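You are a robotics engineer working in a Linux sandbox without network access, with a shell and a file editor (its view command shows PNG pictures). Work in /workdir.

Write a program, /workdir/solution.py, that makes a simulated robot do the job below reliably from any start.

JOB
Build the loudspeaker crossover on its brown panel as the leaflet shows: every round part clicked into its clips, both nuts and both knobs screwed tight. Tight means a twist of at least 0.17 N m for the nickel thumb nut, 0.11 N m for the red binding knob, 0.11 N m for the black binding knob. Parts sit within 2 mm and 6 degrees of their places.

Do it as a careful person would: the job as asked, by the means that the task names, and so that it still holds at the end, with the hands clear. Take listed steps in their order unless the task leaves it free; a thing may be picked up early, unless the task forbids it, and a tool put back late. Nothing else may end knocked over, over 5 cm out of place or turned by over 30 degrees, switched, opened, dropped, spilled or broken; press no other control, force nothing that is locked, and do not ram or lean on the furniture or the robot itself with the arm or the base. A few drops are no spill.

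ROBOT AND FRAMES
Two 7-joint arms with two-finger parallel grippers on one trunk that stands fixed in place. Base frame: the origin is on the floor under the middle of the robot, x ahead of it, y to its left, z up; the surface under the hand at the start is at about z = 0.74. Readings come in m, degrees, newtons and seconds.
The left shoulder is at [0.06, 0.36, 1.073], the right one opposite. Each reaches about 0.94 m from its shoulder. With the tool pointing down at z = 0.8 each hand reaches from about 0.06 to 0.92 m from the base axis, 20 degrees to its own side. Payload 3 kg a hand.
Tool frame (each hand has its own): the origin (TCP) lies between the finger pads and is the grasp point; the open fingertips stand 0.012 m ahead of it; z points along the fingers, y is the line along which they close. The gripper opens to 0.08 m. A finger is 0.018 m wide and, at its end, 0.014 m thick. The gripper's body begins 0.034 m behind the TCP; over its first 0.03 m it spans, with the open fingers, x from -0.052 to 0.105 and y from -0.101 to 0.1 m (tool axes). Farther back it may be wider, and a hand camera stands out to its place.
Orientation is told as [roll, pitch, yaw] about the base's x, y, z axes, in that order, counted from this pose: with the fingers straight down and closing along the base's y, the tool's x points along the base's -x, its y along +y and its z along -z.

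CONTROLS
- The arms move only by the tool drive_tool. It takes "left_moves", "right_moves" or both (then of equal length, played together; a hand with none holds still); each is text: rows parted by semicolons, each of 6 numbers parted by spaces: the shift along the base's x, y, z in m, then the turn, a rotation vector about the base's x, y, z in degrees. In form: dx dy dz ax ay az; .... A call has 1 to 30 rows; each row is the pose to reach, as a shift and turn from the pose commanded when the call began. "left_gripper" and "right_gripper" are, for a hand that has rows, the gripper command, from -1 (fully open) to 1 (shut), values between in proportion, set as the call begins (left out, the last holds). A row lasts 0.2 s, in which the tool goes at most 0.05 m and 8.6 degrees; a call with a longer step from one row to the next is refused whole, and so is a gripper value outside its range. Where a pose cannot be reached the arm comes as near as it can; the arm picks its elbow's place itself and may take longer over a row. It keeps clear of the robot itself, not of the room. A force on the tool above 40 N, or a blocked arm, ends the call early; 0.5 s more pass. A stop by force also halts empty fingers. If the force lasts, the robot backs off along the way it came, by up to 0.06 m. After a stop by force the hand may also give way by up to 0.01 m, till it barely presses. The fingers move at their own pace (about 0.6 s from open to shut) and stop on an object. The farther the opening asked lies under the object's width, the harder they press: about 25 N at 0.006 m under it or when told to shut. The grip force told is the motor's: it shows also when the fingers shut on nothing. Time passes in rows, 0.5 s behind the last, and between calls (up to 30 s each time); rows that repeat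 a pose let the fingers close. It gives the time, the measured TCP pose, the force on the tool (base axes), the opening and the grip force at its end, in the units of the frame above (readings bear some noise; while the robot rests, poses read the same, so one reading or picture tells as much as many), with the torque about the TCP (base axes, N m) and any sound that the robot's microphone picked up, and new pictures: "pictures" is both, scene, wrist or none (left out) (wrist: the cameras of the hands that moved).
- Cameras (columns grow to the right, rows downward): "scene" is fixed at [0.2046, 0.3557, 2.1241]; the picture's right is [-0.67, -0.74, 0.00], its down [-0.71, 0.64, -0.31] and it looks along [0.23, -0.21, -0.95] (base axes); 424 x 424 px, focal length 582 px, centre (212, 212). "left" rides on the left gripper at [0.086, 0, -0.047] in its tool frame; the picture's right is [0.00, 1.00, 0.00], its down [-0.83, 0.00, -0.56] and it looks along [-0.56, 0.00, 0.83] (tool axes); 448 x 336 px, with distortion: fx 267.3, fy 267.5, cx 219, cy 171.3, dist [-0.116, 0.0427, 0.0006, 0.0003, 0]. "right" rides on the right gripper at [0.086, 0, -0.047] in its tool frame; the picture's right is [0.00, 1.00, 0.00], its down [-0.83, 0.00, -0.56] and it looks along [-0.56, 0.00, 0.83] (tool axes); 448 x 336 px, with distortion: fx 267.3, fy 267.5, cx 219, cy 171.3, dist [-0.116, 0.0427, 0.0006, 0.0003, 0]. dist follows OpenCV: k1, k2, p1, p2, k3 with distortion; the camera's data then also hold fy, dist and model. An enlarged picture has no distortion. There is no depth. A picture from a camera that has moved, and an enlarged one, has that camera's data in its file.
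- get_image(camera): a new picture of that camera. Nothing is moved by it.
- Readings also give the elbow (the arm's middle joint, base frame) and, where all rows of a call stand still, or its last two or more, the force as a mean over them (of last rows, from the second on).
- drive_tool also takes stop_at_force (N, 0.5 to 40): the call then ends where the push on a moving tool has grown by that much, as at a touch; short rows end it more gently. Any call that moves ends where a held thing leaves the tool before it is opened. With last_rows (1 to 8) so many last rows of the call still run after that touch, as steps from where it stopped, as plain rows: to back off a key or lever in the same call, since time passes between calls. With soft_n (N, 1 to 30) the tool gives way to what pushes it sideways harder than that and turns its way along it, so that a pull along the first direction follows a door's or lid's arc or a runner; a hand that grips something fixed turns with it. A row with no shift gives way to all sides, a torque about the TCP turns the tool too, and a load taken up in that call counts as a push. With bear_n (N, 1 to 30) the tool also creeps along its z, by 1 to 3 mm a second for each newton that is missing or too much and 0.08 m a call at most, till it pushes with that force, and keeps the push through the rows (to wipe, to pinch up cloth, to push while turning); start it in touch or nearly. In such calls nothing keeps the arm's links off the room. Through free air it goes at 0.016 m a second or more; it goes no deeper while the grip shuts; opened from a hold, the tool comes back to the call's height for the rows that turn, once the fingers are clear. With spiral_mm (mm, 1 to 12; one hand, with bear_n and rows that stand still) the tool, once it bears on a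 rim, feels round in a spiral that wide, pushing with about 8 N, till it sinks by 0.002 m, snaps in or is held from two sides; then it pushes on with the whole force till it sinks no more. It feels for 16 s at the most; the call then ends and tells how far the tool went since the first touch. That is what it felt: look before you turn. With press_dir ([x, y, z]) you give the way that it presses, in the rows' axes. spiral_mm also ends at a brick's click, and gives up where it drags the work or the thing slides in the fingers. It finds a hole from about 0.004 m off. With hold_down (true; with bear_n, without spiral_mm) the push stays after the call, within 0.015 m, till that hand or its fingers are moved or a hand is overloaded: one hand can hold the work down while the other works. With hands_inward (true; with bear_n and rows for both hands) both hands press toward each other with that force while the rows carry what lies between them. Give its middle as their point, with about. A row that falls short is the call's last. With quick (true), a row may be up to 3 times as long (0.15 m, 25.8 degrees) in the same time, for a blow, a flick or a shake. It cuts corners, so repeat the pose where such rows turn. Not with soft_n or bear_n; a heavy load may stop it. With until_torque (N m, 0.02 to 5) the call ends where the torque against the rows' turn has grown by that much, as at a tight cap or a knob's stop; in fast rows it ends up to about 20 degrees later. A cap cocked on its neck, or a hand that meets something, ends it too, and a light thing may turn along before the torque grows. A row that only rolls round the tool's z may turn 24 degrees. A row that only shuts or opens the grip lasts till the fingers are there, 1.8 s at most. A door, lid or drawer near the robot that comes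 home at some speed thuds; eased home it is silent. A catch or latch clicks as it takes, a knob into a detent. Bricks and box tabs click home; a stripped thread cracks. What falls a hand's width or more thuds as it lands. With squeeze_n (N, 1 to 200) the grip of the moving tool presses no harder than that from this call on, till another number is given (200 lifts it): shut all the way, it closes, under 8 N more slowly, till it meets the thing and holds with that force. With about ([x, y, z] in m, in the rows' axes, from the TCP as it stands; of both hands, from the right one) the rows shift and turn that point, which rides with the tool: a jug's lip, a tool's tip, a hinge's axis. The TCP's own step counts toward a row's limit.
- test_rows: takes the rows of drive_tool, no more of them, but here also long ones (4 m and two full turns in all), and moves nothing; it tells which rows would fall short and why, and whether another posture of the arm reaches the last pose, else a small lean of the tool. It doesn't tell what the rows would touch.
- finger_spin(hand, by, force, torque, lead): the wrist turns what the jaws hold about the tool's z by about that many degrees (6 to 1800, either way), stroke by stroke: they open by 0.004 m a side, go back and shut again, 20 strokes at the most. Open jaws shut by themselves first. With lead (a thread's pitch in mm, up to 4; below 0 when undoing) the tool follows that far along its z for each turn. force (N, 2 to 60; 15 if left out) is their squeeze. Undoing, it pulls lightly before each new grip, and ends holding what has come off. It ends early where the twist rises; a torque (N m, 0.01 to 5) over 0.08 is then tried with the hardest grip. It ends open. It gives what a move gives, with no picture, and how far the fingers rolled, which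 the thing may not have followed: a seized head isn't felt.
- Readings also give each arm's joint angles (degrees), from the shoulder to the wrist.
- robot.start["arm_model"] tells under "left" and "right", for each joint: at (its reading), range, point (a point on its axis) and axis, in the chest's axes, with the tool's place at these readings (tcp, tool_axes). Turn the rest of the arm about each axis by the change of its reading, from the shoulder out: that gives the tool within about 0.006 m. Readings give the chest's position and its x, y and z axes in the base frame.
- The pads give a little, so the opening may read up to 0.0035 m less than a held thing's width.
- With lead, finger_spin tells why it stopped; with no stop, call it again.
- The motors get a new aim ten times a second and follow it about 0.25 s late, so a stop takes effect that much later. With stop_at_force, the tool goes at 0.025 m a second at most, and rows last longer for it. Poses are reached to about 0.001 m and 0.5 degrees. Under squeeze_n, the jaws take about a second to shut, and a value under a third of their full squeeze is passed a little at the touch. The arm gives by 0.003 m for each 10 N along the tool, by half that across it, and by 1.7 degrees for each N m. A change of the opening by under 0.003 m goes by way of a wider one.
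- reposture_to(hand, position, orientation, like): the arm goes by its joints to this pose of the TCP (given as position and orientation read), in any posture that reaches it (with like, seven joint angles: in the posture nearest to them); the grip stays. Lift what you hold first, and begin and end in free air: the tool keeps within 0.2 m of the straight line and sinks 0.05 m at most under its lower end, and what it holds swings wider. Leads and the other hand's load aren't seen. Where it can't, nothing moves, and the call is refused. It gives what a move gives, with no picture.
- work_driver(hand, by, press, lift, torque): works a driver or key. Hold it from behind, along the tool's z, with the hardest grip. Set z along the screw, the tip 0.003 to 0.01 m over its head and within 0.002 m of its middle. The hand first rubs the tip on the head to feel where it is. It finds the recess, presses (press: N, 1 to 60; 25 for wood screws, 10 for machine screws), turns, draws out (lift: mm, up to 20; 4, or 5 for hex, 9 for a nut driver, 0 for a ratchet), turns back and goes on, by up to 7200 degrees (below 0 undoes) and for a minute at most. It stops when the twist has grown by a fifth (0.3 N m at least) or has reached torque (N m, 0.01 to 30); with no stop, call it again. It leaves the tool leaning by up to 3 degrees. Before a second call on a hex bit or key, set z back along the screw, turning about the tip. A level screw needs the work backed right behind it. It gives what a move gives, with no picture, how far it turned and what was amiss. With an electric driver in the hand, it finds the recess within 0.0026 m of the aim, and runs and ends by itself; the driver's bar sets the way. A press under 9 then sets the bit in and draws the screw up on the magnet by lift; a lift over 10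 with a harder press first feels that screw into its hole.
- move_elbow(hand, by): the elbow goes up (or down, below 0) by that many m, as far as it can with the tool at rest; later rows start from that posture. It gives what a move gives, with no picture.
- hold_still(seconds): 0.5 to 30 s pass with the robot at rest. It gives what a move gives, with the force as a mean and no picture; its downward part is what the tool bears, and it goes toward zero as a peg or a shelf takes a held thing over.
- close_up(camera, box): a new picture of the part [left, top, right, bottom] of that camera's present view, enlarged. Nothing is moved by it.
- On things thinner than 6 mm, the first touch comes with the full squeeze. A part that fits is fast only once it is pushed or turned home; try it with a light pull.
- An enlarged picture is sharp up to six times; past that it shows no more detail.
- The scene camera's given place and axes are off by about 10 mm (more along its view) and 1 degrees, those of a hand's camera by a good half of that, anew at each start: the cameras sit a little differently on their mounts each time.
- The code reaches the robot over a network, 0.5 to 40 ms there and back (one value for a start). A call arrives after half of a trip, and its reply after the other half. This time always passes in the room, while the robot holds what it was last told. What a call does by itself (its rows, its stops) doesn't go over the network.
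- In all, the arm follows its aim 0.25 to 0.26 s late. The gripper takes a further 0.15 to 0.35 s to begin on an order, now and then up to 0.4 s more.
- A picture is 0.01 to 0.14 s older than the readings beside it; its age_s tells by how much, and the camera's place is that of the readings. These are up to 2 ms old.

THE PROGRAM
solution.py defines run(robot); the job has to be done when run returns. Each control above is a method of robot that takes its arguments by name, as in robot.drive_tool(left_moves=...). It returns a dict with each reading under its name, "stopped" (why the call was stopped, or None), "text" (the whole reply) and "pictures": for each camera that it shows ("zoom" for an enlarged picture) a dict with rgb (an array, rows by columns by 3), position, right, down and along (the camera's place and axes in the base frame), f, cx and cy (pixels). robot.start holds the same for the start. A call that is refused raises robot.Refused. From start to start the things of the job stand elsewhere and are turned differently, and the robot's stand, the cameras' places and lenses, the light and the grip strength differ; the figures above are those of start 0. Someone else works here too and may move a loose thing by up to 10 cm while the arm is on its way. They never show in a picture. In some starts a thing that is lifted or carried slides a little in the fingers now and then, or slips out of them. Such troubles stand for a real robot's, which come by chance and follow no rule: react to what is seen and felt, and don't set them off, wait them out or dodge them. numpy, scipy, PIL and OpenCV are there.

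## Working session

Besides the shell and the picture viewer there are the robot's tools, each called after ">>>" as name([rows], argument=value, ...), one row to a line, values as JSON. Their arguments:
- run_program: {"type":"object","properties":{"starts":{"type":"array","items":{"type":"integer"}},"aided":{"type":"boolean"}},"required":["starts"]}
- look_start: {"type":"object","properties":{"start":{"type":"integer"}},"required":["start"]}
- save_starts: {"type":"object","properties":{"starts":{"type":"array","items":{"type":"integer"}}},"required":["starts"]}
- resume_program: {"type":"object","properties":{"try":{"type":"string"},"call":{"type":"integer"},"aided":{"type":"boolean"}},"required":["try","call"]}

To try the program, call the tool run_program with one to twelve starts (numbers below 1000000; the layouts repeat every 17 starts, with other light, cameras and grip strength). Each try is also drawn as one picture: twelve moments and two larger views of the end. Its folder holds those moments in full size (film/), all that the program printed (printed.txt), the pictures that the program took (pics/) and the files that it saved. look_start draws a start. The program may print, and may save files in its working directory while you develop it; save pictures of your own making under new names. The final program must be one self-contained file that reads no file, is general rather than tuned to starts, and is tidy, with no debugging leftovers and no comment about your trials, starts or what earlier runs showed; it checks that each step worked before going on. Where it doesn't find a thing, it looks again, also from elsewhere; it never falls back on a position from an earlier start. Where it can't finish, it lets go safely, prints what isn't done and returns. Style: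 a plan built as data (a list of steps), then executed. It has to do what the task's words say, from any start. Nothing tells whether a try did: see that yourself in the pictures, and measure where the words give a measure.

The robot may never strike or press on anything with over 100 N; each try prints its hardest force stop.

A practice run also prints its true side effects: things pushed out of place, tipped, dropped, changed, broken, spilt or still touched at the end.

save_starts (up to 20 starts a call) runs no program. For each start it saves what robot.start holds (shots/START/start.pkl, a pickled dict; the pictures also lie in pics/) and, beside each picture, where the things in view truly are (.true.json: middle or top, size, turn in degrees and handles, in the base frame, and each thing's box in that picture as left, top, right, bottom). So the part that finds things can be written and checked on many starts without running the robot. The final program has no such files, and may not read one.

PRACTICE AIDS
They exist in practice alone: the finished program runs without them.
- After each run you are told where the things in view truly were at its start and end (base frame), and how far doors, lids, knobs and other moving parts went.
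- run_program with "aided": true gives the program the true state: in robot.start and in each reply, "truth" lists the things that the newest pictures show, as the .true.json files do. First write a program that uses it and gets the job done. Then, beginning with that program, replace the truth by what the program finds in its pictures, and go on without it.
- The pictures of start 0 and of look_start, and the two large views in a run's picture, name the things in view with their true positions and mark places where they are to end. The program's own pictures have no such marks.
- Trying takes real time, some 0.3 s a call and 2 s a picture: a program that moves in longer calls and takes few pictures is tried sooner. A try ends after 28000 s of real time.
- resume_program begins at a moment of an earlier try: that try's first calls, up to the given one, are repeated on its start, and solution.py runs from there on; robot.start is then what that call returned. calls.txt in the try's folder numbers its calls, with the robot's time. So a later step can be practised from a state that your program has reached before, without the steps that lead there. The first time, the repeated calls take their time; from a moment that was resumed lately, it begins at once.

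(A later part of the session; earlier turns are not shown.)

>>> run_program(starts=[111,112,113,114,115,116,117,118,119], aided=false)

```text
start 111: the program ran to its end; ended at 1575 s after 1518 calls; force stops 0; side effects: none; picture: runs/033_start111/film.png
truly, at the start (base frame, m): large air coil middle [0.725, -0.22, 0.762], turned -101.0 degrees; clamp disc middle [0.607, -0.263, 0.762], turned -90.0 degrees; small air coil middle [0.461, -0.406, 0.75], turned 136.0 degrees; clamp disc middle [0.607, -0.351, 0.762], turned -90.0 degrees; red post collar middle [0.728, -0.021, 0.744], turned -119.0 degrees; black post collar middle [0.717, -0.41, 0.744], turned 1.0 degrees; green power resistor middle [0.774, 0.26, 0.747], turned 125.0 degrees; blue film capacitor middle [0.414, -0.001, 0.748], turned 74.0 degrees; white speaker fuse middle [0.457, 0.167, 0.747], turned -78.0 degrees; yellow film capacitor middle [0.458, 0.266, 0.759], turned 169.0 degrees; red tweeter capacitor middle [0.608, 0.175, 0.762], turned 68.0 degrees; green power resistor middle [0.775, 0.113, 0.747], turned 90.0 degrees; iron-cored coil middle [0.616, 0.281, 0.752], turned -179.0 degrees; nickel thumb nut middle [0.427, -0.337, 0.747], turned -28.0 degrees; nickel thumb nut middle [0.692, -0.068, 0.747], turned 35.0 degrees; red binding knob middle [0.743, -0.325, 0.749], turned -22.0 degrees
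truly, at the end (base frame, m): large air coil middle [0.606, 0.027, 0.767], turned -105.0 degrees; clamp disc middle [0.606, 0.026, 0.782], turned -118.0 degrees; small air coil middle [0.609, -0.053, 0.764], turned 87.0 degrees; clamp disc middle [0.61, -0.054, 0.776], turned -61.0 degrees; red post collar middle [0.615, -0.122, 0.758], turned -132.0 degrees; black post collar middle [0.614, -0.168, 0.758], turned -105.0 degrees; green power resistor middle [0.531, -0.147, 0.766], turned 89.0 degrees; blue film capacitor middle [0.502, -0.061, 0.767], turned 89.0 degrees; white speaker fuse middle [0.494, -0.146, 0.766], turned -91.0 degrees; yellow film capacitor middle [0.546, 0.025, 0.772], turned 89.0 degrees; red tweeter capacitor middle [0.55, -0.061, 0.769], turned -91.0 degrees; green power resistor middle [0.568, -0.148, 0.766], turned -91.0 degrees; iron-cored coil middle [0.499, 0.026, 0.771], turned 89.0 degrees; nickel thumb nut middle [0.607, 0.026, 0.792], turned -121.0 degrees; red binding knob middle [0.615, -0.122, 0.771], turned 154.0 degrees; black binding knob middle [0.614, -0.168, 0.771], turned 113.0 degrees
The white speaker fuse is in its clips.
The green power resistor is in its clips.
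The green power resistor is in its clips.
The blue film capacitor is in its clips.
The red tweeter capacitor is in its clips.
The iron-cored coil is in its clips.
The yellow film capacitor is in its clips.
The black post collar is down on its post.
The red post collar is down on its post.
The black binding knob is screwed tight.
The red binding knob is screwed tight.
The large air coil is down on its post.
The small air coil is down on its post.
The clamp disc is down on its post.
The clamp disc is down on its post.
The nickel thumb nut is screwed tight.
The nickel thumb nut is screwed tight.
The crossover is built.

start 112: the program ran to its end; ended at 2024 s after 2301 calls; force stops 1, the hardest at 40 N; side effects: xo fuse on the floor; picture: runs/033_start112/film.png
truly, at the start (base frame, m): large air coil middle [0.725, -0.25, 0.762], turned 110.0 degrees; clamp disc middle [0.607, -0.213, 0.762], turned -90.0 degrees; small air coil middle [0.692, -0.137, 0.75], turned 37.0 degrees; clamp disc middle [0.607, -0.301, 0.762], turned -90.0 degrees; red post collar middle [0.435, -0.131, 0.744], turned 152.0 degrees; black post collar middle [0.568, -0.363, 0.744], turned 166.0 degrees; green power resistor middle [0.75, 0.305, 0.747], turned -160.0 degrees; blue film capacitor middle [0.736, -0.039, 0.748], turned -34.0 degrees; white speaker fuse middle [0.534, 0.232, 0.759], turned -156.0 degrees; yellow film capacitor middle [0.418, 0.21, 0.753], turned -165.0 degrees; red tweeter capacitor middle [0.412, 0.362, 0.75], turned 45.0 degrees; green power resistor middle [0.694, 0.189, 0.759], turned -55.0 degrees; iron-cored coil middle [0.725, 0.108, 0.752], turned -88.0 degrees; nickel thumb nut middle [0.414, -0.004, 0.747], turned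 -79.0 degrees; nickel thumb nut middle [0.504, -0.356, 0.747], turned -91.0 degrees; red binding knob middle [0.418, -0.267, 0.749], turned -14.0 degrees
truly, at the end (base frame, m): large air coil middle [0.725, -0.25, 0.762], turned 110.0 degrees; clamp disc middle [0.607, -0.213, 0.762], turned -90.0 degrees; small air coil middle [0.692, -0.137, 0.75], turned 37.0 degrees; clamp disc middle [0.607, -0.301, 0.762], turned -90.0 degrees; red post collar middle [0.435, -0.131, 0.744], turned 152.0 degrees; black post collar middle [0.568, -0.363, 0.744], turned 166.0 degrees; green power resistor middle [0.75, 0.305, 0.747], turned -160.0 degrees; blue film capacitor middle [0.736, -0.039, 0.748], turned -34.0 degrees; yellow film capacitor middle [0.418, 0.21, 0.753], turned -165.0 degrees; red tweeter capacitor middle [0.412, 0.362, 0.75], turned 45.0 degrees; green power resistor middle [0.694, 0.189, 0.759], turned -55.0 degrees; iron-cored coil middle [0.725, 0.108, 0.752], turned -88.0 degrees; nickel thumb nut middle [0.414, -0.004, 0.747], turned -79.0 degrees; nickel thumb nut middle [0.504, -0.356, 0.747], turned -91.0 degrees; red binding knob middle [0.418, -0.267, 0.749], turned -14.0 degrees; black binding knob middle [0.434, -0.181, 0.749], turned 155.0 degrees
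Trying again: the white speaker fuse has slipped in the fingers.
Trying again: the white speaker fuse is not where it was seen.
Trying again: the white speaker fuse is not where it was seen.
Trying again: the white speaker fuse is not where it was seen.
Trying again: the white speaker fuse is not where it was seen.
Trying again: the white speaker fuse is not where it was seen.
Trying again: the left arm was stopped on its way.
Trying again: the left arm was stopped on its way.
Trying again: the white speaker fuse is not where it was seen.
Trying again: the white speaker fuse is not where it was seen.
Trying again: the white speaker fuse is out of reach.
Trying again: the white speaker fuse is out of reach.
Trying again: the white speaker fuse is out of reach.
Trying again: the white speaker fuse is out of reach.
Trying again: the white speaker fuse is out of reach.
Trying again: the white speaker fuse is out of reach.
Trying again: the white speaker fuse is not where it was seen.
Trying again: the fingers shut to 0 mm, not on the white speaker fuse.
Trying again: the fingers shut to 0 mm, not on the white speaker fuse.
Stopped: the fingers shut to 0 mm, not on the white speaker fuse.
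Not done: white speaker fuse, green power resistor, green power resistor, blue film capacitor, red tweeter capacitor, iron-cored coil, yellow film capacitor, black post collar, red post collar, black binding knob, red binding knob, large air coil, small air coil, clamp disc, clamp disc, nickel thumb nut, nickel thumb nut.

start 113: the program ran to its end; ended at 1640 s after 1549 calls; force stops 0; side effects: none; picture: runs/033_start113/film.png
truly, at the start (base frame, m): large air coil middle [0.805, -0.261, 0.753], turned -8.0 degrees; clamp disc middle [0.657, -0.113, 0.762], turned -90.0 degrees; small air coil middle [0.588, -0.094, 0.762], turned 3.0 degrees; clamp disc middle [0.657, -0.201, 0.762], turned -90.0 degrees; red post collar middle [0.47, -0.133, 0.744], turned 168.0 degrees; black post collar middle [0.456, 0.091, 0.744], turned -12.0 degrees; green power resistor middle [0.533, 0.449, 0.747], turned 66.0 degrees; blue film capacitor middle [0.682, 0.458, 0.748], turned 112.0 degrees; white speaker fuse middle [0.498, 0.199, 0.747], turned 103.0 degrees; yellow film capacitor middle [0.749, -0.029, 0.753], turned -34.0 degrees; red tweeter capacitor middle [0.742, 0.209, 0.75], turned -111.0 degrees; green power resistor middle [0.624, 0.412, 0.759], turned 158.0 degrees; iron-cored coil middle [0.735, 0.327, 0.764], turned 28.0 degrees; nickel thumb nut middle [0.649, -0.263, 0.747], turned -95.0 degrees; nickel thumb nut middle [0.642, -0.073, 0.759], turned 90.0 degrees; red binding knob middle [0.822, -0.144, 0.749], turned 161.0 degrees
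truly, at the end (base frame, m): large air coil middle [0.657, 0.177, 0.767], turned -72.0 degrees; clamp disc middle [0.657, 0.177, 0.782], turned 10.0 degrees; small air coil middle [0.66, 0.097, 0.764], turned 63.0 degrees; red post collar middle [0.666, 0.029, 0.758], turned 57.0 degrees; black post collar middle [0.666, -0.017, 0.758], turned -157.0 degrees; green power resistor middle [0.583, 0.003, 0.766], turned 90.0 degrees; blue film capacitor middle [0.552, 0.089, 0.767], turned 90.0 degrees; white speaker fuse middle [0.546, 0.004, 0.766], turned 90.0 degrees; yellow film capacitor middle [0.596, 0.176, 0.772], turned -90.0 degrees; red tweeter capacitor middle [0.6, 0.09, 0.769], turned -90.0 degrees; green power resistor middle [0.62, 0.003, 0.766], turned 90.0 degrees; nickel thumb nut middle [0.657, 0.177, 0.792], turned -146.0 degrees; red binding knob middle [0.666, 0.029, 0.771], turned -16.0 degrees; black binding knob middle [0.666, -0.017, 0.771], turned 104.0 degrees; brass thumb nut middle [0.553, 0.513, 0.759], turned -90.0 degrees; brass thumb nut middle [0.553, 0.567, 0.759], turned -90.0 degrees
The white speaker fuse is in its clips.
The green power resistor is in its clips.
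The green power resistor is in its clips.
The blue film capacitor is in its clips.
The red tweeter capacitor is in its clips.
The iron-cored coil is in its clips.
The yellow film capacitor is in its clips.
The black post collar is down on its post.
The red post collar is down on its post.
The black binding knob is screwed tight.
The red binding knob is screwed tight.
The large air coil is down on its post.
The small air coil is down on its post.
The clamp disc is down on its post.
The clamp disc is down on its post.
The nickel thumb nut is screwed tight.
The nickel thumb nut is screwed tight.
The crossover is built.

start 114: the program ran to its end; ended at 1701 s after 1599 calls; force stops 0; side effects: none; picture: runs/033_start114/film.png
truly, at the start (base frame, m): large air coil middle [0.768, 0.053, 0.753], turned -73.0 degrees; clamp disc middle [0.657, -0.063, 0.762], turned -90.0 degrees; small air coil middle [0.772, -0.218, 0.75], turned -70.0 degrees; clamp disc middle [0.657, -0.151, 0.762], turned -90.0 degrees; red post collar middle [0.384, 0.013, 0.744], turned 4.0 degrees; black post collar middle [0.797, -0.099, 0.744], turned -21.0 degrees; green power resistor middle [0.477, 0.472, 0.747], turned -113.0 degrees; blue film capacitor middle [0.701, 0.304, 0.76], turned -137.0 degrees; white speaker fuse middle [0.828, 0.455, 0.747], turned 85.0 degrees; yellow film capacitor middle [0.801, 0.425, 0.753], turned 76.0 degrees; red tweeter capacitor middle [0.789, 0.285, 0.75], turned 0.0 degrees; green power resistor middle [0.458, 0.31, 0.747], turned 5.0 degrees; iron-cored coil middle [0.483, 0.373, 0.752], turned 140.0 degrees; nickel thumb nut middle [0.559, -0.202, 0.747], turned -174.0 degrees; nickel thumb nut middle [0.622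, -0.227, 0.747], turned 16.0 degrees; red binding knob middle [0.471, -0.061, 0.749], turned 10.0 degrees
truly, at the end (base frame, m): large air coil middle [0.655, 0.229, 0.767], turned 50.0 degrees; clamp disc middle [0.654, 0.229, 0.782], turned 45.0 degrees; small air coil middle [0.659, 0.149, 0.764], turned -19.0 degrees; clamp disc middle [0.659, 0.149, 0.776], turned -94.0 degrees; red post collar middle [0.665, 0.081, 0.758], turned 16.0 degrees; black post collar middle [0.665, 0.035, 0.758], turned 29.0 degrees; green power resistor middle [0.619, 0.054, 0.766], turned -90.0 degrees; blue film capacitor middle [0.551, 0.14, 0.767], turned -90.0 degrees; white speaker fuse middle [0.545, 0.054, 0.766], turned 90.0 degrees; yellow film capacitor middle [0.594, 0.226, 0.772], turned 90.0 degrees; red tweeter capacitor middle [0.599, 0.141, 0.769], turned -90.0 degrees; green power resistor middle [0.582, 0.055, 0.766], turned -90.0 degrees; iron-cored coil middle [0.547, 0.227, 0.771], turned 90.0 degrees; nickel thumb nut middle [0.655, 0.229, 0.792], turned -27.0 degrees; nickel thumb nut middle [0.659, 0.149, 0.786], turned -65.0 degrees; red binding knob middle [0.665, 0.081, 0.771], turned -168.0 degrees
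The white speaker fuse is in its clips.
The green power resistor is in its clips.
The green power resistor is in its clips.
The blue film capacitor is in its clips.
The red tweeter capacitor is in its clips.
The iron-cored coil is in its clips.
The yellow film capacitor is in its clips.
The black post collar is down on its post.
The red post collar is down on its post.
The black binding knob is screwed tight.
The red binding knob is screwed tight.
Trying again: the large air coil is not where it was seen.
The large air coil is down on its post.
The small air coil is down on its post.
The clamp disc is down on its post.
The clamp disc is down on its post.
The nickel thumb nut is screwed tight.
The nickel thumb nut is screwed tight.
The crossover is built.

start 115: the program ran to its end; ended at 1798 s after 1682 calls; force stops 0; side effects: none; picture: runs/033_start115/film.png
truly, at the start (base frame, m): large air coil middle [0.764, -0.041, 0.753], turned 150.0 degrees; clamp disc middle [0.657, -0.113, 0.762], turned -90.0 degrees; small air coil middle [0.803, -0.255, 0.75], turned -31.0 degrees; clamp disc middle [0.657, -0.201, 0.762], turned -90.0 degrees; red post collar middle [0.757, 0.025, 0.744], turned -85.0 degrees; black post collar middle [0.735, -0.107, 0.756], turned -33.0 degrees; green power resistor middle [0.738, 0.278, 0.759], turned 138.0 degrees; blue film capacitor middle [0.794, 0.194, 0.748], turned -176.0 degrees; white speaker fuse middle [0.762, 0.347, 0.759], turned 66.0 degrees; yellow film capacitor middle [0.521, 0.46, 0.753], turned 26.0 degrees; red tweeter capacitor middle [0.629, 0.453, 0.75], turned 95.0 degrees; green power resistor middle [0.725, 0.456, 0.747], turned -149.0 degrees; iron-cored coil middle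 [0.545, 0.371, 0.764], turned -4.0 degrees; nickel thumb nut middle [0.648, -0.267, 0.747], turned 82.0 degrees; nickel thumb nut middle [0.554, -0.218, 0.759], turned -113.0 degrees; red binding knob middle [0.709, -0.17, 0.761], turned 127.0 degrees
truly, at the end (base frame, m): large air coil middle [0.654, 0.177, 0.767], turned -118.0 degrees; clamp disc middle [0.655, 0.177, 0.782], turned -109.0 degrees; small air coil middle [0.658, 0.098, 0.764], turned -142.0 degrees; clamp disc middle [0.658, 0.097, 0.776], turned -86.0 degrees; red post collar middle [0.663, 0.03, 0.758], turned -46.0 degrees; black post collar middle [0.664, -0.017, 0.758], turned -94.0 degrees; green power resistor middle [0.618, 0.004, 0.766], turned 90.0 degrees; blue film capacitor middle [0.55, 0.089, 0.767], turned 90.0 degrees; white speaker fuse middle [0.544, 0.004, 0.766], turned 90.0 degrees; yellow film capacitor middle [0.594, 0.175, 0.772], turned -90.0 degrees; red tweeter capacitor middle [0.598, 0.089, 0.769], turned 90.0 degrees; green power resistor middle [0.581, 0.003, 0.766], turned 90.0 degrees; iron-cored coil middle [0.547, 0.176, 0.771], turned 90.0 degrees; nickel thumb nut middle [0.658, 0.097, 0.786], turned -143.0 degrees; nickel thumb nut middle [0.655, 0.177, 0.792], turned 74.0 degrees; red binding knob middle [0.664, 0.029, 0.771], turned -1.0 degrees
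The white speaker fuse is in its clips.
The green power resistor is in its clips.
Trying again: the left arm lost what it held.
The green power resistor is in its clips.
Trying again: the left arm lost what it held.
The blue film capacitor is in its clips.
The red tweeter capacitor is in its clips.
The iron-cored coil is in its clips.
The yellow film capacitor is in its clips.
The black post collar is down on its post.
The red post collar is down on its post.
The black binding knob is screwed tight.
The red binding knob is screwed tight.
The large air coil is down on its post.
The small air coil is down on its post.
The clamp disc is down on its post.
The clamp disc is down on its post.
The nickel thumb nut is screwed tight.
The nickel thumb nut is screwed tight.
The crossover is built.

start 116: the program ran to its end; ended at 1761 s after 1633 calls; force stops 0; side effects: none; picture: runs/033_start116/film.png
truly, at the start (base frame, m): large air coil middle [0.457, 0.06, 0.753], turned -127.0 degrees; clamp disc middle [0.657, -0.113, 0.762], turned -90.0 degrees; small air coil middle [0.717, -0.107, 0.762], turned 99.0 degrees; clamp disc middle [0.657, -0.201, 0.762], turned -90.0 degrees; red post collar middle [0.779, -0.035, 0.744], turned -79.0 degrees; black post collar middle [0.757, 0.201, 0.744], turned -85.0 degrees; green power resistor middle [0.783, 0.391, 0.747], turned -109.0 degrees; blue film capacitor middle [0.577, 0.334, 0.76], turned -176.0 degrees; white speaker fuse middle [0.528, 0.36, 0.759], turned 77.0 degrees; yellow film capacitor middle [0.632, 0.464, 0.753], turned 1.0 degrees; red tweeter capacitor middle [0.452, 0.371, 0.75], turned 15.0 degrees; green power resistor middle [0.518, 0.46, 0.747], turned 14.0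 degrees; iron-cored coil middle [0.691, 0.462, 0.752], turned 22.0 degrees; nickel thumb nut middle [0.797, -0.22, 0.747], turned -128.0 degrees; nickel thumb nut middle [0.537, -0.228, 0.759], turned -164.0 degrees; red binding knob middle [0.498, -0.117, 0.749], turned -4.0 degrees
truly, at the end (base frame, m): large air coil middle [0.656, 0.178, 0.767], turned -132.0 degrees; clamp disc middle [0.656, 0.178, 0.782], turned 30.0 degrees; small air coil middle [0.659, 0.097, 0.764], turned 89.0 degrees; clamp disc middle [0.659, 0.097, 0.776], turned -91.0 degrees; red post collar middle [0.665, 0.03, 0.758], turned -106.0 degrees; black post collar middle [0.665, -0.016, 0.758], turned -1.0 degrees; green power resistor middle [0.619, 0.003, 0.766], turned -90.0 degrees; blue film capacitor middle [0.552, 0.089, 0.767], turned 90.0 degrees; white speaker fuse middle [0.545, 0.004, 0.766], turned -90.0 degrees; yellow film capacitor middle [0.595, 0.175, 0.772], turned -90.0 degrees; red tweeter capacitor middle [0.6, 0.09, 0.769], turned -90.0 degrees; green power resistor middle [0.582, 0.003, 0.766], turned -90.0 degrees; iron-cored coil middle [0.548, 0.176, 0.771], turned -90.0 degrees; nickel thumb nut middle [0.66, 0.098, 0.786], turned 59.0 degrees; nickel thumb nut middle [0.656, 0.178, 0.792], turned 19.0 degrees; red binding knob middle [0.665, 0.03, 0.771], turned -170.0 degrees
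The white speaker fuse is in its clips.
The green power resistor is in its clips.
The green power resistor is in its clips.
Trying again: the blue film capacitor is not where it was seen.
The blue film capacitor is in its clips.
The red tweeter capacitor is in its clips.
Trying again: the left arm lost what it held.
A part has come unclicked; pressing on the iron-cored coil.
The iron-cored coil is in its clips.
The yellow film capacitor is in its clips.
The black post collar is down on its post.
The red post collar is down on its post.
The black binding knob is screwed tight.
The red binding knob is screwed tight.
The large air coil is down on its post.
The small air coil is down on its post.
The clamp disc is down on its post.
The clamp disc is down on its post.
The nickel thumb nut is screwed tight.
The nickel thumb nut is screwed tight.
The crossover is built.

start 117: the program ran to its end; ended at 1496 s after 1627 calls; force stops 0; side effects: xo fuse on the floor; picture: runs/033_start117/film.png
truly, at the start (base frame, m): large air coil middle [0.749, -0.278, 0.753], turned -167.0 degrees; clamp disc middle [0.607, -0.163, 0.762], turned -90.0 degrees; small air coil middle [0.518, -0.211, 0.762], turned -126.0 degrees; clamp disc middle [0.607, -0.251, 0.762], turned -90.0 degrees; red post collar middle [0.813, -0.218, 0.744], turned 15.0 degrees; black post collar middle [0.719, 0.074, 0.744], turned -152.0 degrees; green power resistor middle [0.734, 0.233, 0.747], turned -75.0 degrees; blue film capacitor middle [0.439, 0.35, 0.748], turned 178.0 degrees; white speaker fuse middle [0.407, 0.148, 0.747], turned -8.0 degrees; yellow film capacitor middle [0.563, 0.242, 0.769], turned -90.0 degrees; red tweeter capacitor middle [0.676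, 0.203, 0.762], turned -114.0 degrees; green power resistor middle [0.546, 0.397, 0.747], turned 93.0 degrees; iron-cored coil middle [0.437, 0.249, 0.752], turned -86.0 degrees; nickel thumb nut middle [0.409, -0.197, 0.747], turned -35.0 degrees; nickel thumb nut middle [0.73, -0.118, 0.747], turned 160.0 degrees; red binding knob middle [0.519, -0.312, 0.749], turned -77.0 degrees
truly, at the end (base frame, m): large air coil middle [0.749, -0.278, 0.753], turned -167.0 degrees; clamp disc middle [0.607, -0.163, 0.762], turned -90.0 degrees; small air coil middle [0.518, -0.211, 0.762], turned -126.0 degrees; clamp disc middle [0.607, -0.251, 0.762], turned -90.0 degrees; red post collar middle [0.813, -0.218, 0.744], turned 15.0 degrees; black post collar middle [0.719, 0.074, 0.744], turned -152.0 degrees; green power resistor middle [0.734, 0.233, 0.747], turned -75.0 degrees; blue film capacitor middle [0.37, 0.395, 0.748], turned 176.0 degrees; white speaker fuse middle [0.237, -0.137, 0.007], turned 84.0 degrees; yellow film capacitor middle [0.563, 0.242, 0.769], turned -90.0 degrees; red tweeter capacitor middle [0.676, 0.204, 0.762], turned -113.0 degrees; iron-cored coil middle [0.437, 0.249, 0.752], turned -86.0 degrees; nickel thumb nut middle [0.409, -0.197, 0.747], turned -35.0 degrees; nickel thumb nut middle [0.73, -0.118, 0.747], turned 160.0 degrees; red binding knob middle [0.519, -0.312, 0.749], turned -77.0 degrees; black binding knob middle [0.738, -0.062, 0.749], turned 25.0 degrees
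Trying again: the white speaker fuse has slipped in the fingers.
Trying again: the white speaker fuse is not where it was seen.
Trying again: the white speaker fuse is not where it was seen.
Trying again: the white speaker fuse is not where it was seen.
Trying again: the white speaker fuse is not where it was seen.
Trying again: the fingers shut to 0 mm, not on the white speaker fuse.
Trying again: the white speaker fuse is not where it was seen.
Trying again: the fingers shut to 9 mm, not on the white speaker fuse.
Trying again: the white speaker fuse is not where it was seen.
Trying again: the white speaker fuse is not where it was seen.
Trying again: the fingers shut to 0 mm, not on the white speaker fuse.
Trying again: the fingers shut to 0 mm, not on the white speaker fuse.
Trying again: the white speaker fuse is not where it was seen.
Trying again: the fingers met something beside the white speaker fuse.
Trying again: the white speaker fuse is not where it was seen.
Trying again: the fingers shut to 0 mm, not on the white speaker fuse.
Trying again: the white speaker fuse is not where it was seen.
Trying again: the fingers met something beside the white speaker fuse.
Trying again: the white speaker fuse is not where it was seen.
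Trying again: the fingers met something beside the white speaker fuse.
Stopped: the fingers met something beside the white speaker fuse.
Not done: white speaker fuse, green power resistor, green power resistor, blue film capacitor, red tweeter capacitor, iron-cored coil, yellow film capacitor, black post collar, red post collar, black binding knob, red binding knob, large air coil, small air coil, clamp disc, clamp disc, nickel thumb nut, nickel thumb nut.

start 118: the program ran to its end; ended at 1689 s after 1586 calls; force stops 0; side effects: none; picture: runs/033_start118/film.png
truly, at the start (base frame, m): large air coil middle [0.775, -0.314, 0.753], turned -168.0 degrees; clamp disc middle [0.477, -0.223, 0.762], turned -90.0 degrees; small air coil middle [0.539, -0.327, 0.762], turned -104.0 degrees; clamp disc middle [0.477, -0.311, 0.762], turned -90.0 degrees; red post collar middle [0.336, -0.299, 0.749], turned 96.0 degrees; black post collar middle [0.736, -0.116, 0.744], turned -48.0 degrees; green power resistor middle [0.425, -0.007, 0.747], turned 30.0 degrees; blue film capacitor middle [0.782, 0.275, 0.748], turned 44.0 degrees; white speaker fuse middle [0.701, 0.095, 0.747], turned -81.0 degrees; yellow film capacitor middle [0.752, -0.015, 0.753], turned 94.0 degrees; red tweeter capacitor middle [0.594, 0.33, 0.762], turned 92.0 degrees; green power resistor middle [0.43, 0.219, 0.747], turned -111.0 degrees; iron-cored coil middle [0.677, 0.353, 0.752], turned 19.0 degrees; nickel thumb nut middle [0.374, -0.341, 0.759], turned -129.0 degrees; nickel thumb nut middle [0.423, -0.228, 0.759], turned 55.0 degrees; red binding knob middle [0.771, -0.255, 0.749], turned -17.0 degrees
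truly, at the end (base frame, m): large air coil middle [0.607, 0.077, 0.767], turned 107.0 degrees; clamp disc middle [0.606, 0.077, 0.782], turned -73.0 degrees; small air coil middle [0.609, -0.003, 0.764], turned 125.0 degrees; clamp disc middle [0.609, -0.003, 0.776], turned -79.0 degrees; red post collar middle [0.614, -0.071, 0.758], turned 131.0 degrees; black post collar middle [0.614, -0.118, 0.758], turned -48.0 degrees; green power resistor middle [0.531, -0.096, 0.766], turned 89.0 degrees; blue film capacitor middle [0.501, -0.01, 0.767], turned 89.0 degrees; white speaker fuse middle [0.494, -0.096, 0.766], turned 89.0 degrees; yellow film capacitor middle [0.546, 0.075, 0.772], turned 89.0 degrees; red tweeter capacitor middle [0.549, -0.01, 0.769], turned 89.0 degrees; green power resistor middle [0.568, -0.097, 0.766], turned -91.0 degrees; nickel thumb nut middle [0.61, -0.003, 0.786], turned 58.0 degrees; red binding knob middle [0.615, -0.071, 0.771], turned 111.0 degrees; black binding knob middle [0.614, -0.117, 0.771], turned -24.0 degrees; brass thumb nut middle [0.557, 0.467, 0.759], turned -90.0 degrees
Trying again: the white speaker fuse is not where it was seen.
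The white speaker fuse is in its clips.
The green power resistor is in its clips.
The green power resistor is in its clips.
The blue film capacitor is in its clips.
The red tweeter capacitor is in its clips.
The iron-cored coil is in its clips.
The yellow film capacitor is in its clips.
The black post collar is down on its post.
The red post collar is down on its post.
The black binding knob is screwed tight.
A part has come unclicked; pressing on the yellow film capacitor.
A part has come unclicked; pressing on the iron-cored coil.
The red binding knob is screwed tight.
The large air coil is down on its post.
Trying again: the right arm lost what it held.
The small air coil is down on its post.
The clamp disc is down on its post.
The clamp disc is down on its post.
The nickel thumb nut is screwed tight.
The nickel thumb nut is screwed tight.
The crossover is built.

start 119: the program ran to its end; ended at 1560 s after 1487 calls; force stops 0; side effects: none; picture: runs/033_start119/film.png
truly, at the start (base frame, m): large air coil middle [0.677, -0.163, 0.765], turned -90.0 degrees; clamp disc middle [0.607, -0.163, 0.762], turned -90.0 degrees; small air coil middle [0.43, -0.216, 0.75], turned 150.0 degrees; clamp disc middle [0.607, -0.251, 0.762], turned -90.0 degrees; red post collar middle [0.511, -0.241, 0.756], turned 110.0 degrees; black post collar middle [0.795, -0.261, 0.744], turned 165.0 degrees; green power resistor middle [0.575, 0.411, 0.747], turned 48.0 degrees; blue film capacitor middle [0.752, 0.387, 0.748], turned -126.0 degrees; white speaker fuse middle [0.546, 0.295, 0.759], turned 112.0 degrees; yellow film capacitor middle [0.433, 0.229, 0.753], turned -109.0 degrees; red tweeter capacitor middle [0.742, 0.25, 0.75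], turned 49.0 degrees; green power resistor middle [0.625, 0.397, 0.747], turned 60.0 degrees; iron-cored coil middle [0.71, 0.151, 0.752], turned 62.0 degrees; nickel thumb nut middle [0.69, 0.032, 0.747], turned 47.0 degrees; nickel thumb nut middle [0.472, -0.302, 0.747], turned 122.0 degrees; red binding knob middle [0.717, -0.301, 0.749], turned 81.0 degrees
truly, at the end (base frame, m): large air coil middle [0.606, 0.127, 0.767], turned -79.0 degrees; clamp disc middle [0.606, 0.127, 0.782], turned -75.0 degrees; small air coil middle [0.61, 0.047, 0.764], turned 151.0 degrees; clamp disc middle [0.61, 0.047, 0.776], turned -75.0 degrees; red post collar middle [0.616, -0.021, 0.758], turned 115.0 degrees; black post collar middle [0.616, -0.068, 0.758], turned 173.0 degrees; green power resistor middle [0.57, -0.047, 0.766], turned 90.0 degrees; blue film capacitor middle [0.502, 0.039, 0.767], turned -90.0 degrees; white speaker fuse middle [0.496, -0.047, 0.766], turned 90.0 degrees; red tweeter capacitor middle [0.55, 0.039, 0.769], turned -90.0 degrees; green power resistor middle [0.533, -0.047, 0.766], turned 90.0 degrees; iron-cored coil middle [0.499, 0.125, 0.771], turned 90.0 degrees; nickel thumb nut middle [0.607, 0.127, 0.792], turned -121.0 degrees; nickel thumb nut middle [0.61, 0.047, 0.786], turned -100.0 degrees; red binding knob middle [0.616, -0.021, 0.771], turned 152.0 degrees; black binding knob middle [0.616, -0.067, 0.771], turned -95.0 degrees
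The white speaker fuse is in its clips.
The green power resistor is in its clips.
The green power resistor is in its clips.
The blue film capacitor is in its clips.
The red tweeter capacitor is in its clips.
The iron-cored coil is in its clips.
The yellow film capacitor is in its clips.
The black post collar is down on its post.
The red post collar is down on its post.
The black binding knob is screwed tight.
The red binding knob is screwed tight.
The large air coil is down on its post.
The small air coil is down on its post.
The clamp disc is down on its post.
The clamp disc is down on its post.
The nickel thumb nut is screwed tight.
The nickel thumb nut is screwed tight.
The crossover is built.
```

```bash
cd /workdir; for s in 112 117; do echo == $s; head -40 runs/033_start$s/log.txt | cut -c1-260; done
```

```text
== 112
4/4 spot 0.87 [ 0.5465 -0.0105  0.754   0.0175]
53/27 calibrated left [559.9 -10.3 754.   -2.1   3.9   5.9 -19.7 -12.4   4.5   1.6] 2506 0.92 [ 0.8 -0.   0.4] [ 82.7  -0.1 -42.7]
159/79 calibrated right [559.9 -10.3 754.    0.6   3.1   3.5   5.6   7.8   6.8  -0.6] 2411 0.94 [-0.9 -0.2  0.5] [ 85.9  -0.  -47. ]
214/105 tray 8101 [0.036 0.246] 0
214/105 found 17 of 17 []
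214/105 STEP white speaker fuse (-64, -86)
214/105 grasp left cost 25.0 [0.5267 0.2251 0.775 ] [-4. 31.  0.] 26.0 held [-16.    0.    9.5]
217/141 unwind [-57.1 -47.6  30.4 163.6  25.3  62.1 -47.9] [ 13.3   3.2   4.8 132.4  -0.6  44.4  18.6] [0.55   0.1996 0.9597]
223/147 look white speaker fuse 0.79 moved [ 0.2  0.5 -0.1] [-0.92 -0.4   0.04] 
228/154 down False [0.2 0.1 0.5] [ 0.3  0.6 -0.6]
232/158 hold 0.7 [-16.7   0.1   9.1] skew 29.4 was [-16.4  -0.    9.1] w 0.0119 
232/158 rest 2.5 [ 0.3998 -0.0603  0.763 ] [29.  0. -0.] -90.0
237/166 hold 0.65 [-17.1  -0.1   9.2] skew 29.3 was [-16.7   0.1   9.1] w 0.0119 
239/170    stop: stopped in row 7 (left hand): the force on the tool changed by as much as was asked; the commanded pose now lies on the row's line, as far along as th
241/173 grasp left cost 2.6 [ 0.4007 -0.0697  0.7547] [ 0. -0.  0.] -91.0 held [0. 0. 8.]
247/178 look white speaker fuse 0.83 moved [-2.   0.8  0.8] [0.01 1.   0.02] 
251/183 down False [ 0.5  0.1 -0.4] [ 0.2  0.6 -0.1]
255/186 hold 0.75 [-0.4 -0.   7.3] skew -0.6 was [-0.6 -0.   7.3] w 0.0126 
258/190    hold_still ['heard: thud, thud'] thud, thud
262/190 track 118 [ 0.4 -0.6  0.  -2.5] 
262/190 TROUBLE the white speaker fuse has slipped in the fingers 
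263/191    stop: stopped in row 1 (left hand): the held thing left the tool; the commanded pose is now the measured one
283/202 search white speaker fuse [ 0.4964 -0.0975  0.74  ] []
367/269 unwind [-83.6 -28.2  89.9 134.4  37.1  51.7 -18.6] [ 18.3   3.2  -0.2 132.6  -0.1  44.2  18.2] [ 0.55   -0.1998  0.9598]
398/285 tray 8392 [0.036 0.246] 0
398/285 found 17 of 17 [('white spe', np.float64(0.5))]
398/285 grasp left cost 31.4 [0.7791 0.0662 0.7665] [ -0. -10.   0.] -1.0 held [-10.   -0.   13.5]
401/322 unwind [-69.4 -55.   42.3 162.5  36.3  68.6 -56.7] [ 14.4   3.3   3.7 132.3  -0.2  44.6  18.3] [0.5501 0.1996 0.96  ]
407/328 look white speaker fuse 0.54 moved [-0.7  0.9  2.5] [ 0.05  1.   -0.05] 
427/340 search white speaker fuse [0.7913 0.066  0.7549] []
427/340 TROUBLE the white speaker fuse is not where it was seen 
468/382 unwind [-100.6  -16.8  128.7  121.5   17.5   49.  -162.5] [ 16.8   3.2   1.3 132.4   0.   44.5  17.8] [0.5499 0.1998 0.9602]
528/420 unwind [ -96.3  -14.1  121.2  126.2   16.7   47.4 -165.7] [ 11.8   3.3   6.3 132.5  -0.6  44.3  18.5] [ 0.5499 -0.1996  0.9593]
547/429 tray 8724 [0.034 0.246] 0
547/429 found 17 of 17 [('white spe', np.float64(0.57))]
547/429 grasp right cost 47.2 [ 0.7752 -0.1998  0.7602] [ 9. -8.  0.] 12.0 held [-10.    0.   13.5]
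548/464 unwind [   0.2   -6.9   31.7  143.7    5.6   42.3 -152.3] [ 20.3   3.1  -2.2 132.8   0.2  43.9  17.9] [ 0.5492 -0.2001  0.9594]
555/471 look white speaker fuse 0.46 moved [ 1.1 -1.8  1.1] [-0.02  1.    0.02] 
575/482 search white speaker fuse [ 0.7869 -0.1958  0.7487] (array([ 0.7913, -0.2039,  0.7541]), array([-0.0589, -0.9976, -0.0376]), np.float64(0.5041120052337646))
575/482 TROUBLE the white speaker fuse is not where it was seen 
== 117
4/4 spot 0.81 [0.565  0.0455 0.754  0.0349]
53/28 calibrated left [559.9  39.3 754.    1.4  -8.6  -3.5   0.7   5.6   3.6   4.3] 2428 0.87 [-0.7 -0.  -0.3] [ 85.8   0.1 -48.2]
159/80 calibrated right [560.   39.4 754.   -1.3  -2.   -2.    4.2   5.8  -9.3  15.9] 2318 0.97 [ 0.8  0.4 -0. ] [ 85.7   0.1 -47.5]
214/107 tray 8021 [0.036 0.246] 0
214/107 found 17 of 17 [('green pow', 0.58)]
214/107 STEP white speaker fuse (-64, -86)
214/107 grasp right cost 2.5 [0.4069 0.1476 0.7547] [-0. -1.  0.] 172.0 held [ 0. -0.  8.]
220/141 look white speaker fuse 0.76 moved [ 0.2  0.5 -0. ] [ 0.99 -0.13  0.02] 
225/148 down False [-0.1  0.2  0.8] [-0.4  0.1  0.4]
229/151 hold 0.77 [-0.1 -0.2  6.8] skew -1.0 was [-0.5 -0.   7.3] w 0.0129 
232/156    hold_still ['heard: thud'] thud
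236/156 track 54 [ 0.6  0.3  0.  -1.2] 
236/156 TROUBLE the white speaker fuse has slipped in the fingers 
237/157    stop: stopped in row 1 (right hand): the held thing left the tool; the commanded pose is now the measured one
257/168 search white speaker fuse [ 0.4955 -0.0467  0.74  ] (array([ 0.4792, -0.1439,  0.7464]), array([-0.0174,  0.9997, -0.017 ]), np.float64(0.521534264087677))
257/168 grasp right cost 31.7 [ 0.4734 -0.1502  0.7629] [-40. -18.   0.] 84.0 held [-16.    0.    9.5]
263/194 look white speaker fuse 0.45 moved [ 2.8 -0.1  9.6] [-0.01 -0.99 -0.16] 
283/206 search white speaker fuse [ 0.4792 -0.1439  0.7464] []
283/206 TROUBLE the white speaker fuse is not where it was seen 
368/275 unwind [-87.2 -21.1  89.4 136.   28.9  48.  -18.2] [ 19.9   3.3  -1.8 132.4   0.   44.3  18.3] [0.5503 0.1998 0.9598]
399/290 tray 7882 [0.034 0.244] 0
399/290 found 17 of 17 [('red post ', 0.6), ('white spe', np.float64(0.56))]
399/290 grasp left cost 18.6 [0.6865 0.3588 0.774 ] [-20. -20.   0.] -3.0 held [ 4. -0.  8.]
406/328 look white speaker fuse 0.4 moved [ 12.1   3.6 -15.3] [ 0.93  0.21 -0.31] 
425/338 search white speaker fuse [0.6854 0.3561 0.7656] (array([0.4978, 0.3621, 0.7501]), array([0.9998, 0.0014, 0.0197]), np.float64(0.6206452250480652))
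425/338 TROUBLE the white speaker fuse is not where it was seen 
426/345 grasp left cost 38.0 [0.4974 0.3669 0.7662] [20. -1.  0.] -90.0 held [-10.   -0.   13.5]
432/352 look white speaker fuse 0.46 moved [0.1 1.9 5.2] [ 1.   -0.02 -0.09] 
452/363 search white speaker fuse [0.4978 0.3621 0.7501] []
452/363 TROUBLE the white speaker fuse is not where it was seen 
493/408 unwind [ -91.   -17.7  114.6  125.6   21.3   49.  -169.4] [ 18.4   3.1  -0.2 132.6  -0.2  44.1  18.3] [0.5496 0.1997 0.9598]
569/449 tray 8322 [0.034 0.246] 0
569/449 found 17 of 17 [('white spe', np.float64(0.52))]
569/449 grasp left cost 4.0 [0.7589 0.2363 0.7831] [ -7. -19.   0.] -96.0 held [0. 0. 7.]
572/485 unwind [-45.4 -44.1  18.1 164.1  14.6  59.6 -39.3] [ 14.4   3.3   3.6 132.3  -0.3  44.5  18.3] [0.5506 0.1999 0.96  ]
578/490 look white speaker fuse 0.51 moved [13.4 -3.2 -9.4] [ 0.53  0.82 -0.22] 
597/501 search white speaker fuse [0.7612 0.2355 0.7765] (array([0.7796, 0.2229, 0.7555]), array([ 0.0923,  0.9953, -0.0306]), np.float64(0.5364496111869812))
597/501 TROUBLE the white speaker fuse is not where it was seen 
598/514 grasp left cost 30.8 [0.7675 0.2243 0.7671] [ -3. -10.   0.] -5.0 held [-10.   -0.   13.5]
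605/523 look white speaker fuse 0.57 moved [-0.8 -0.8  0.6] [-0.11 -0.99  0.08] 
```

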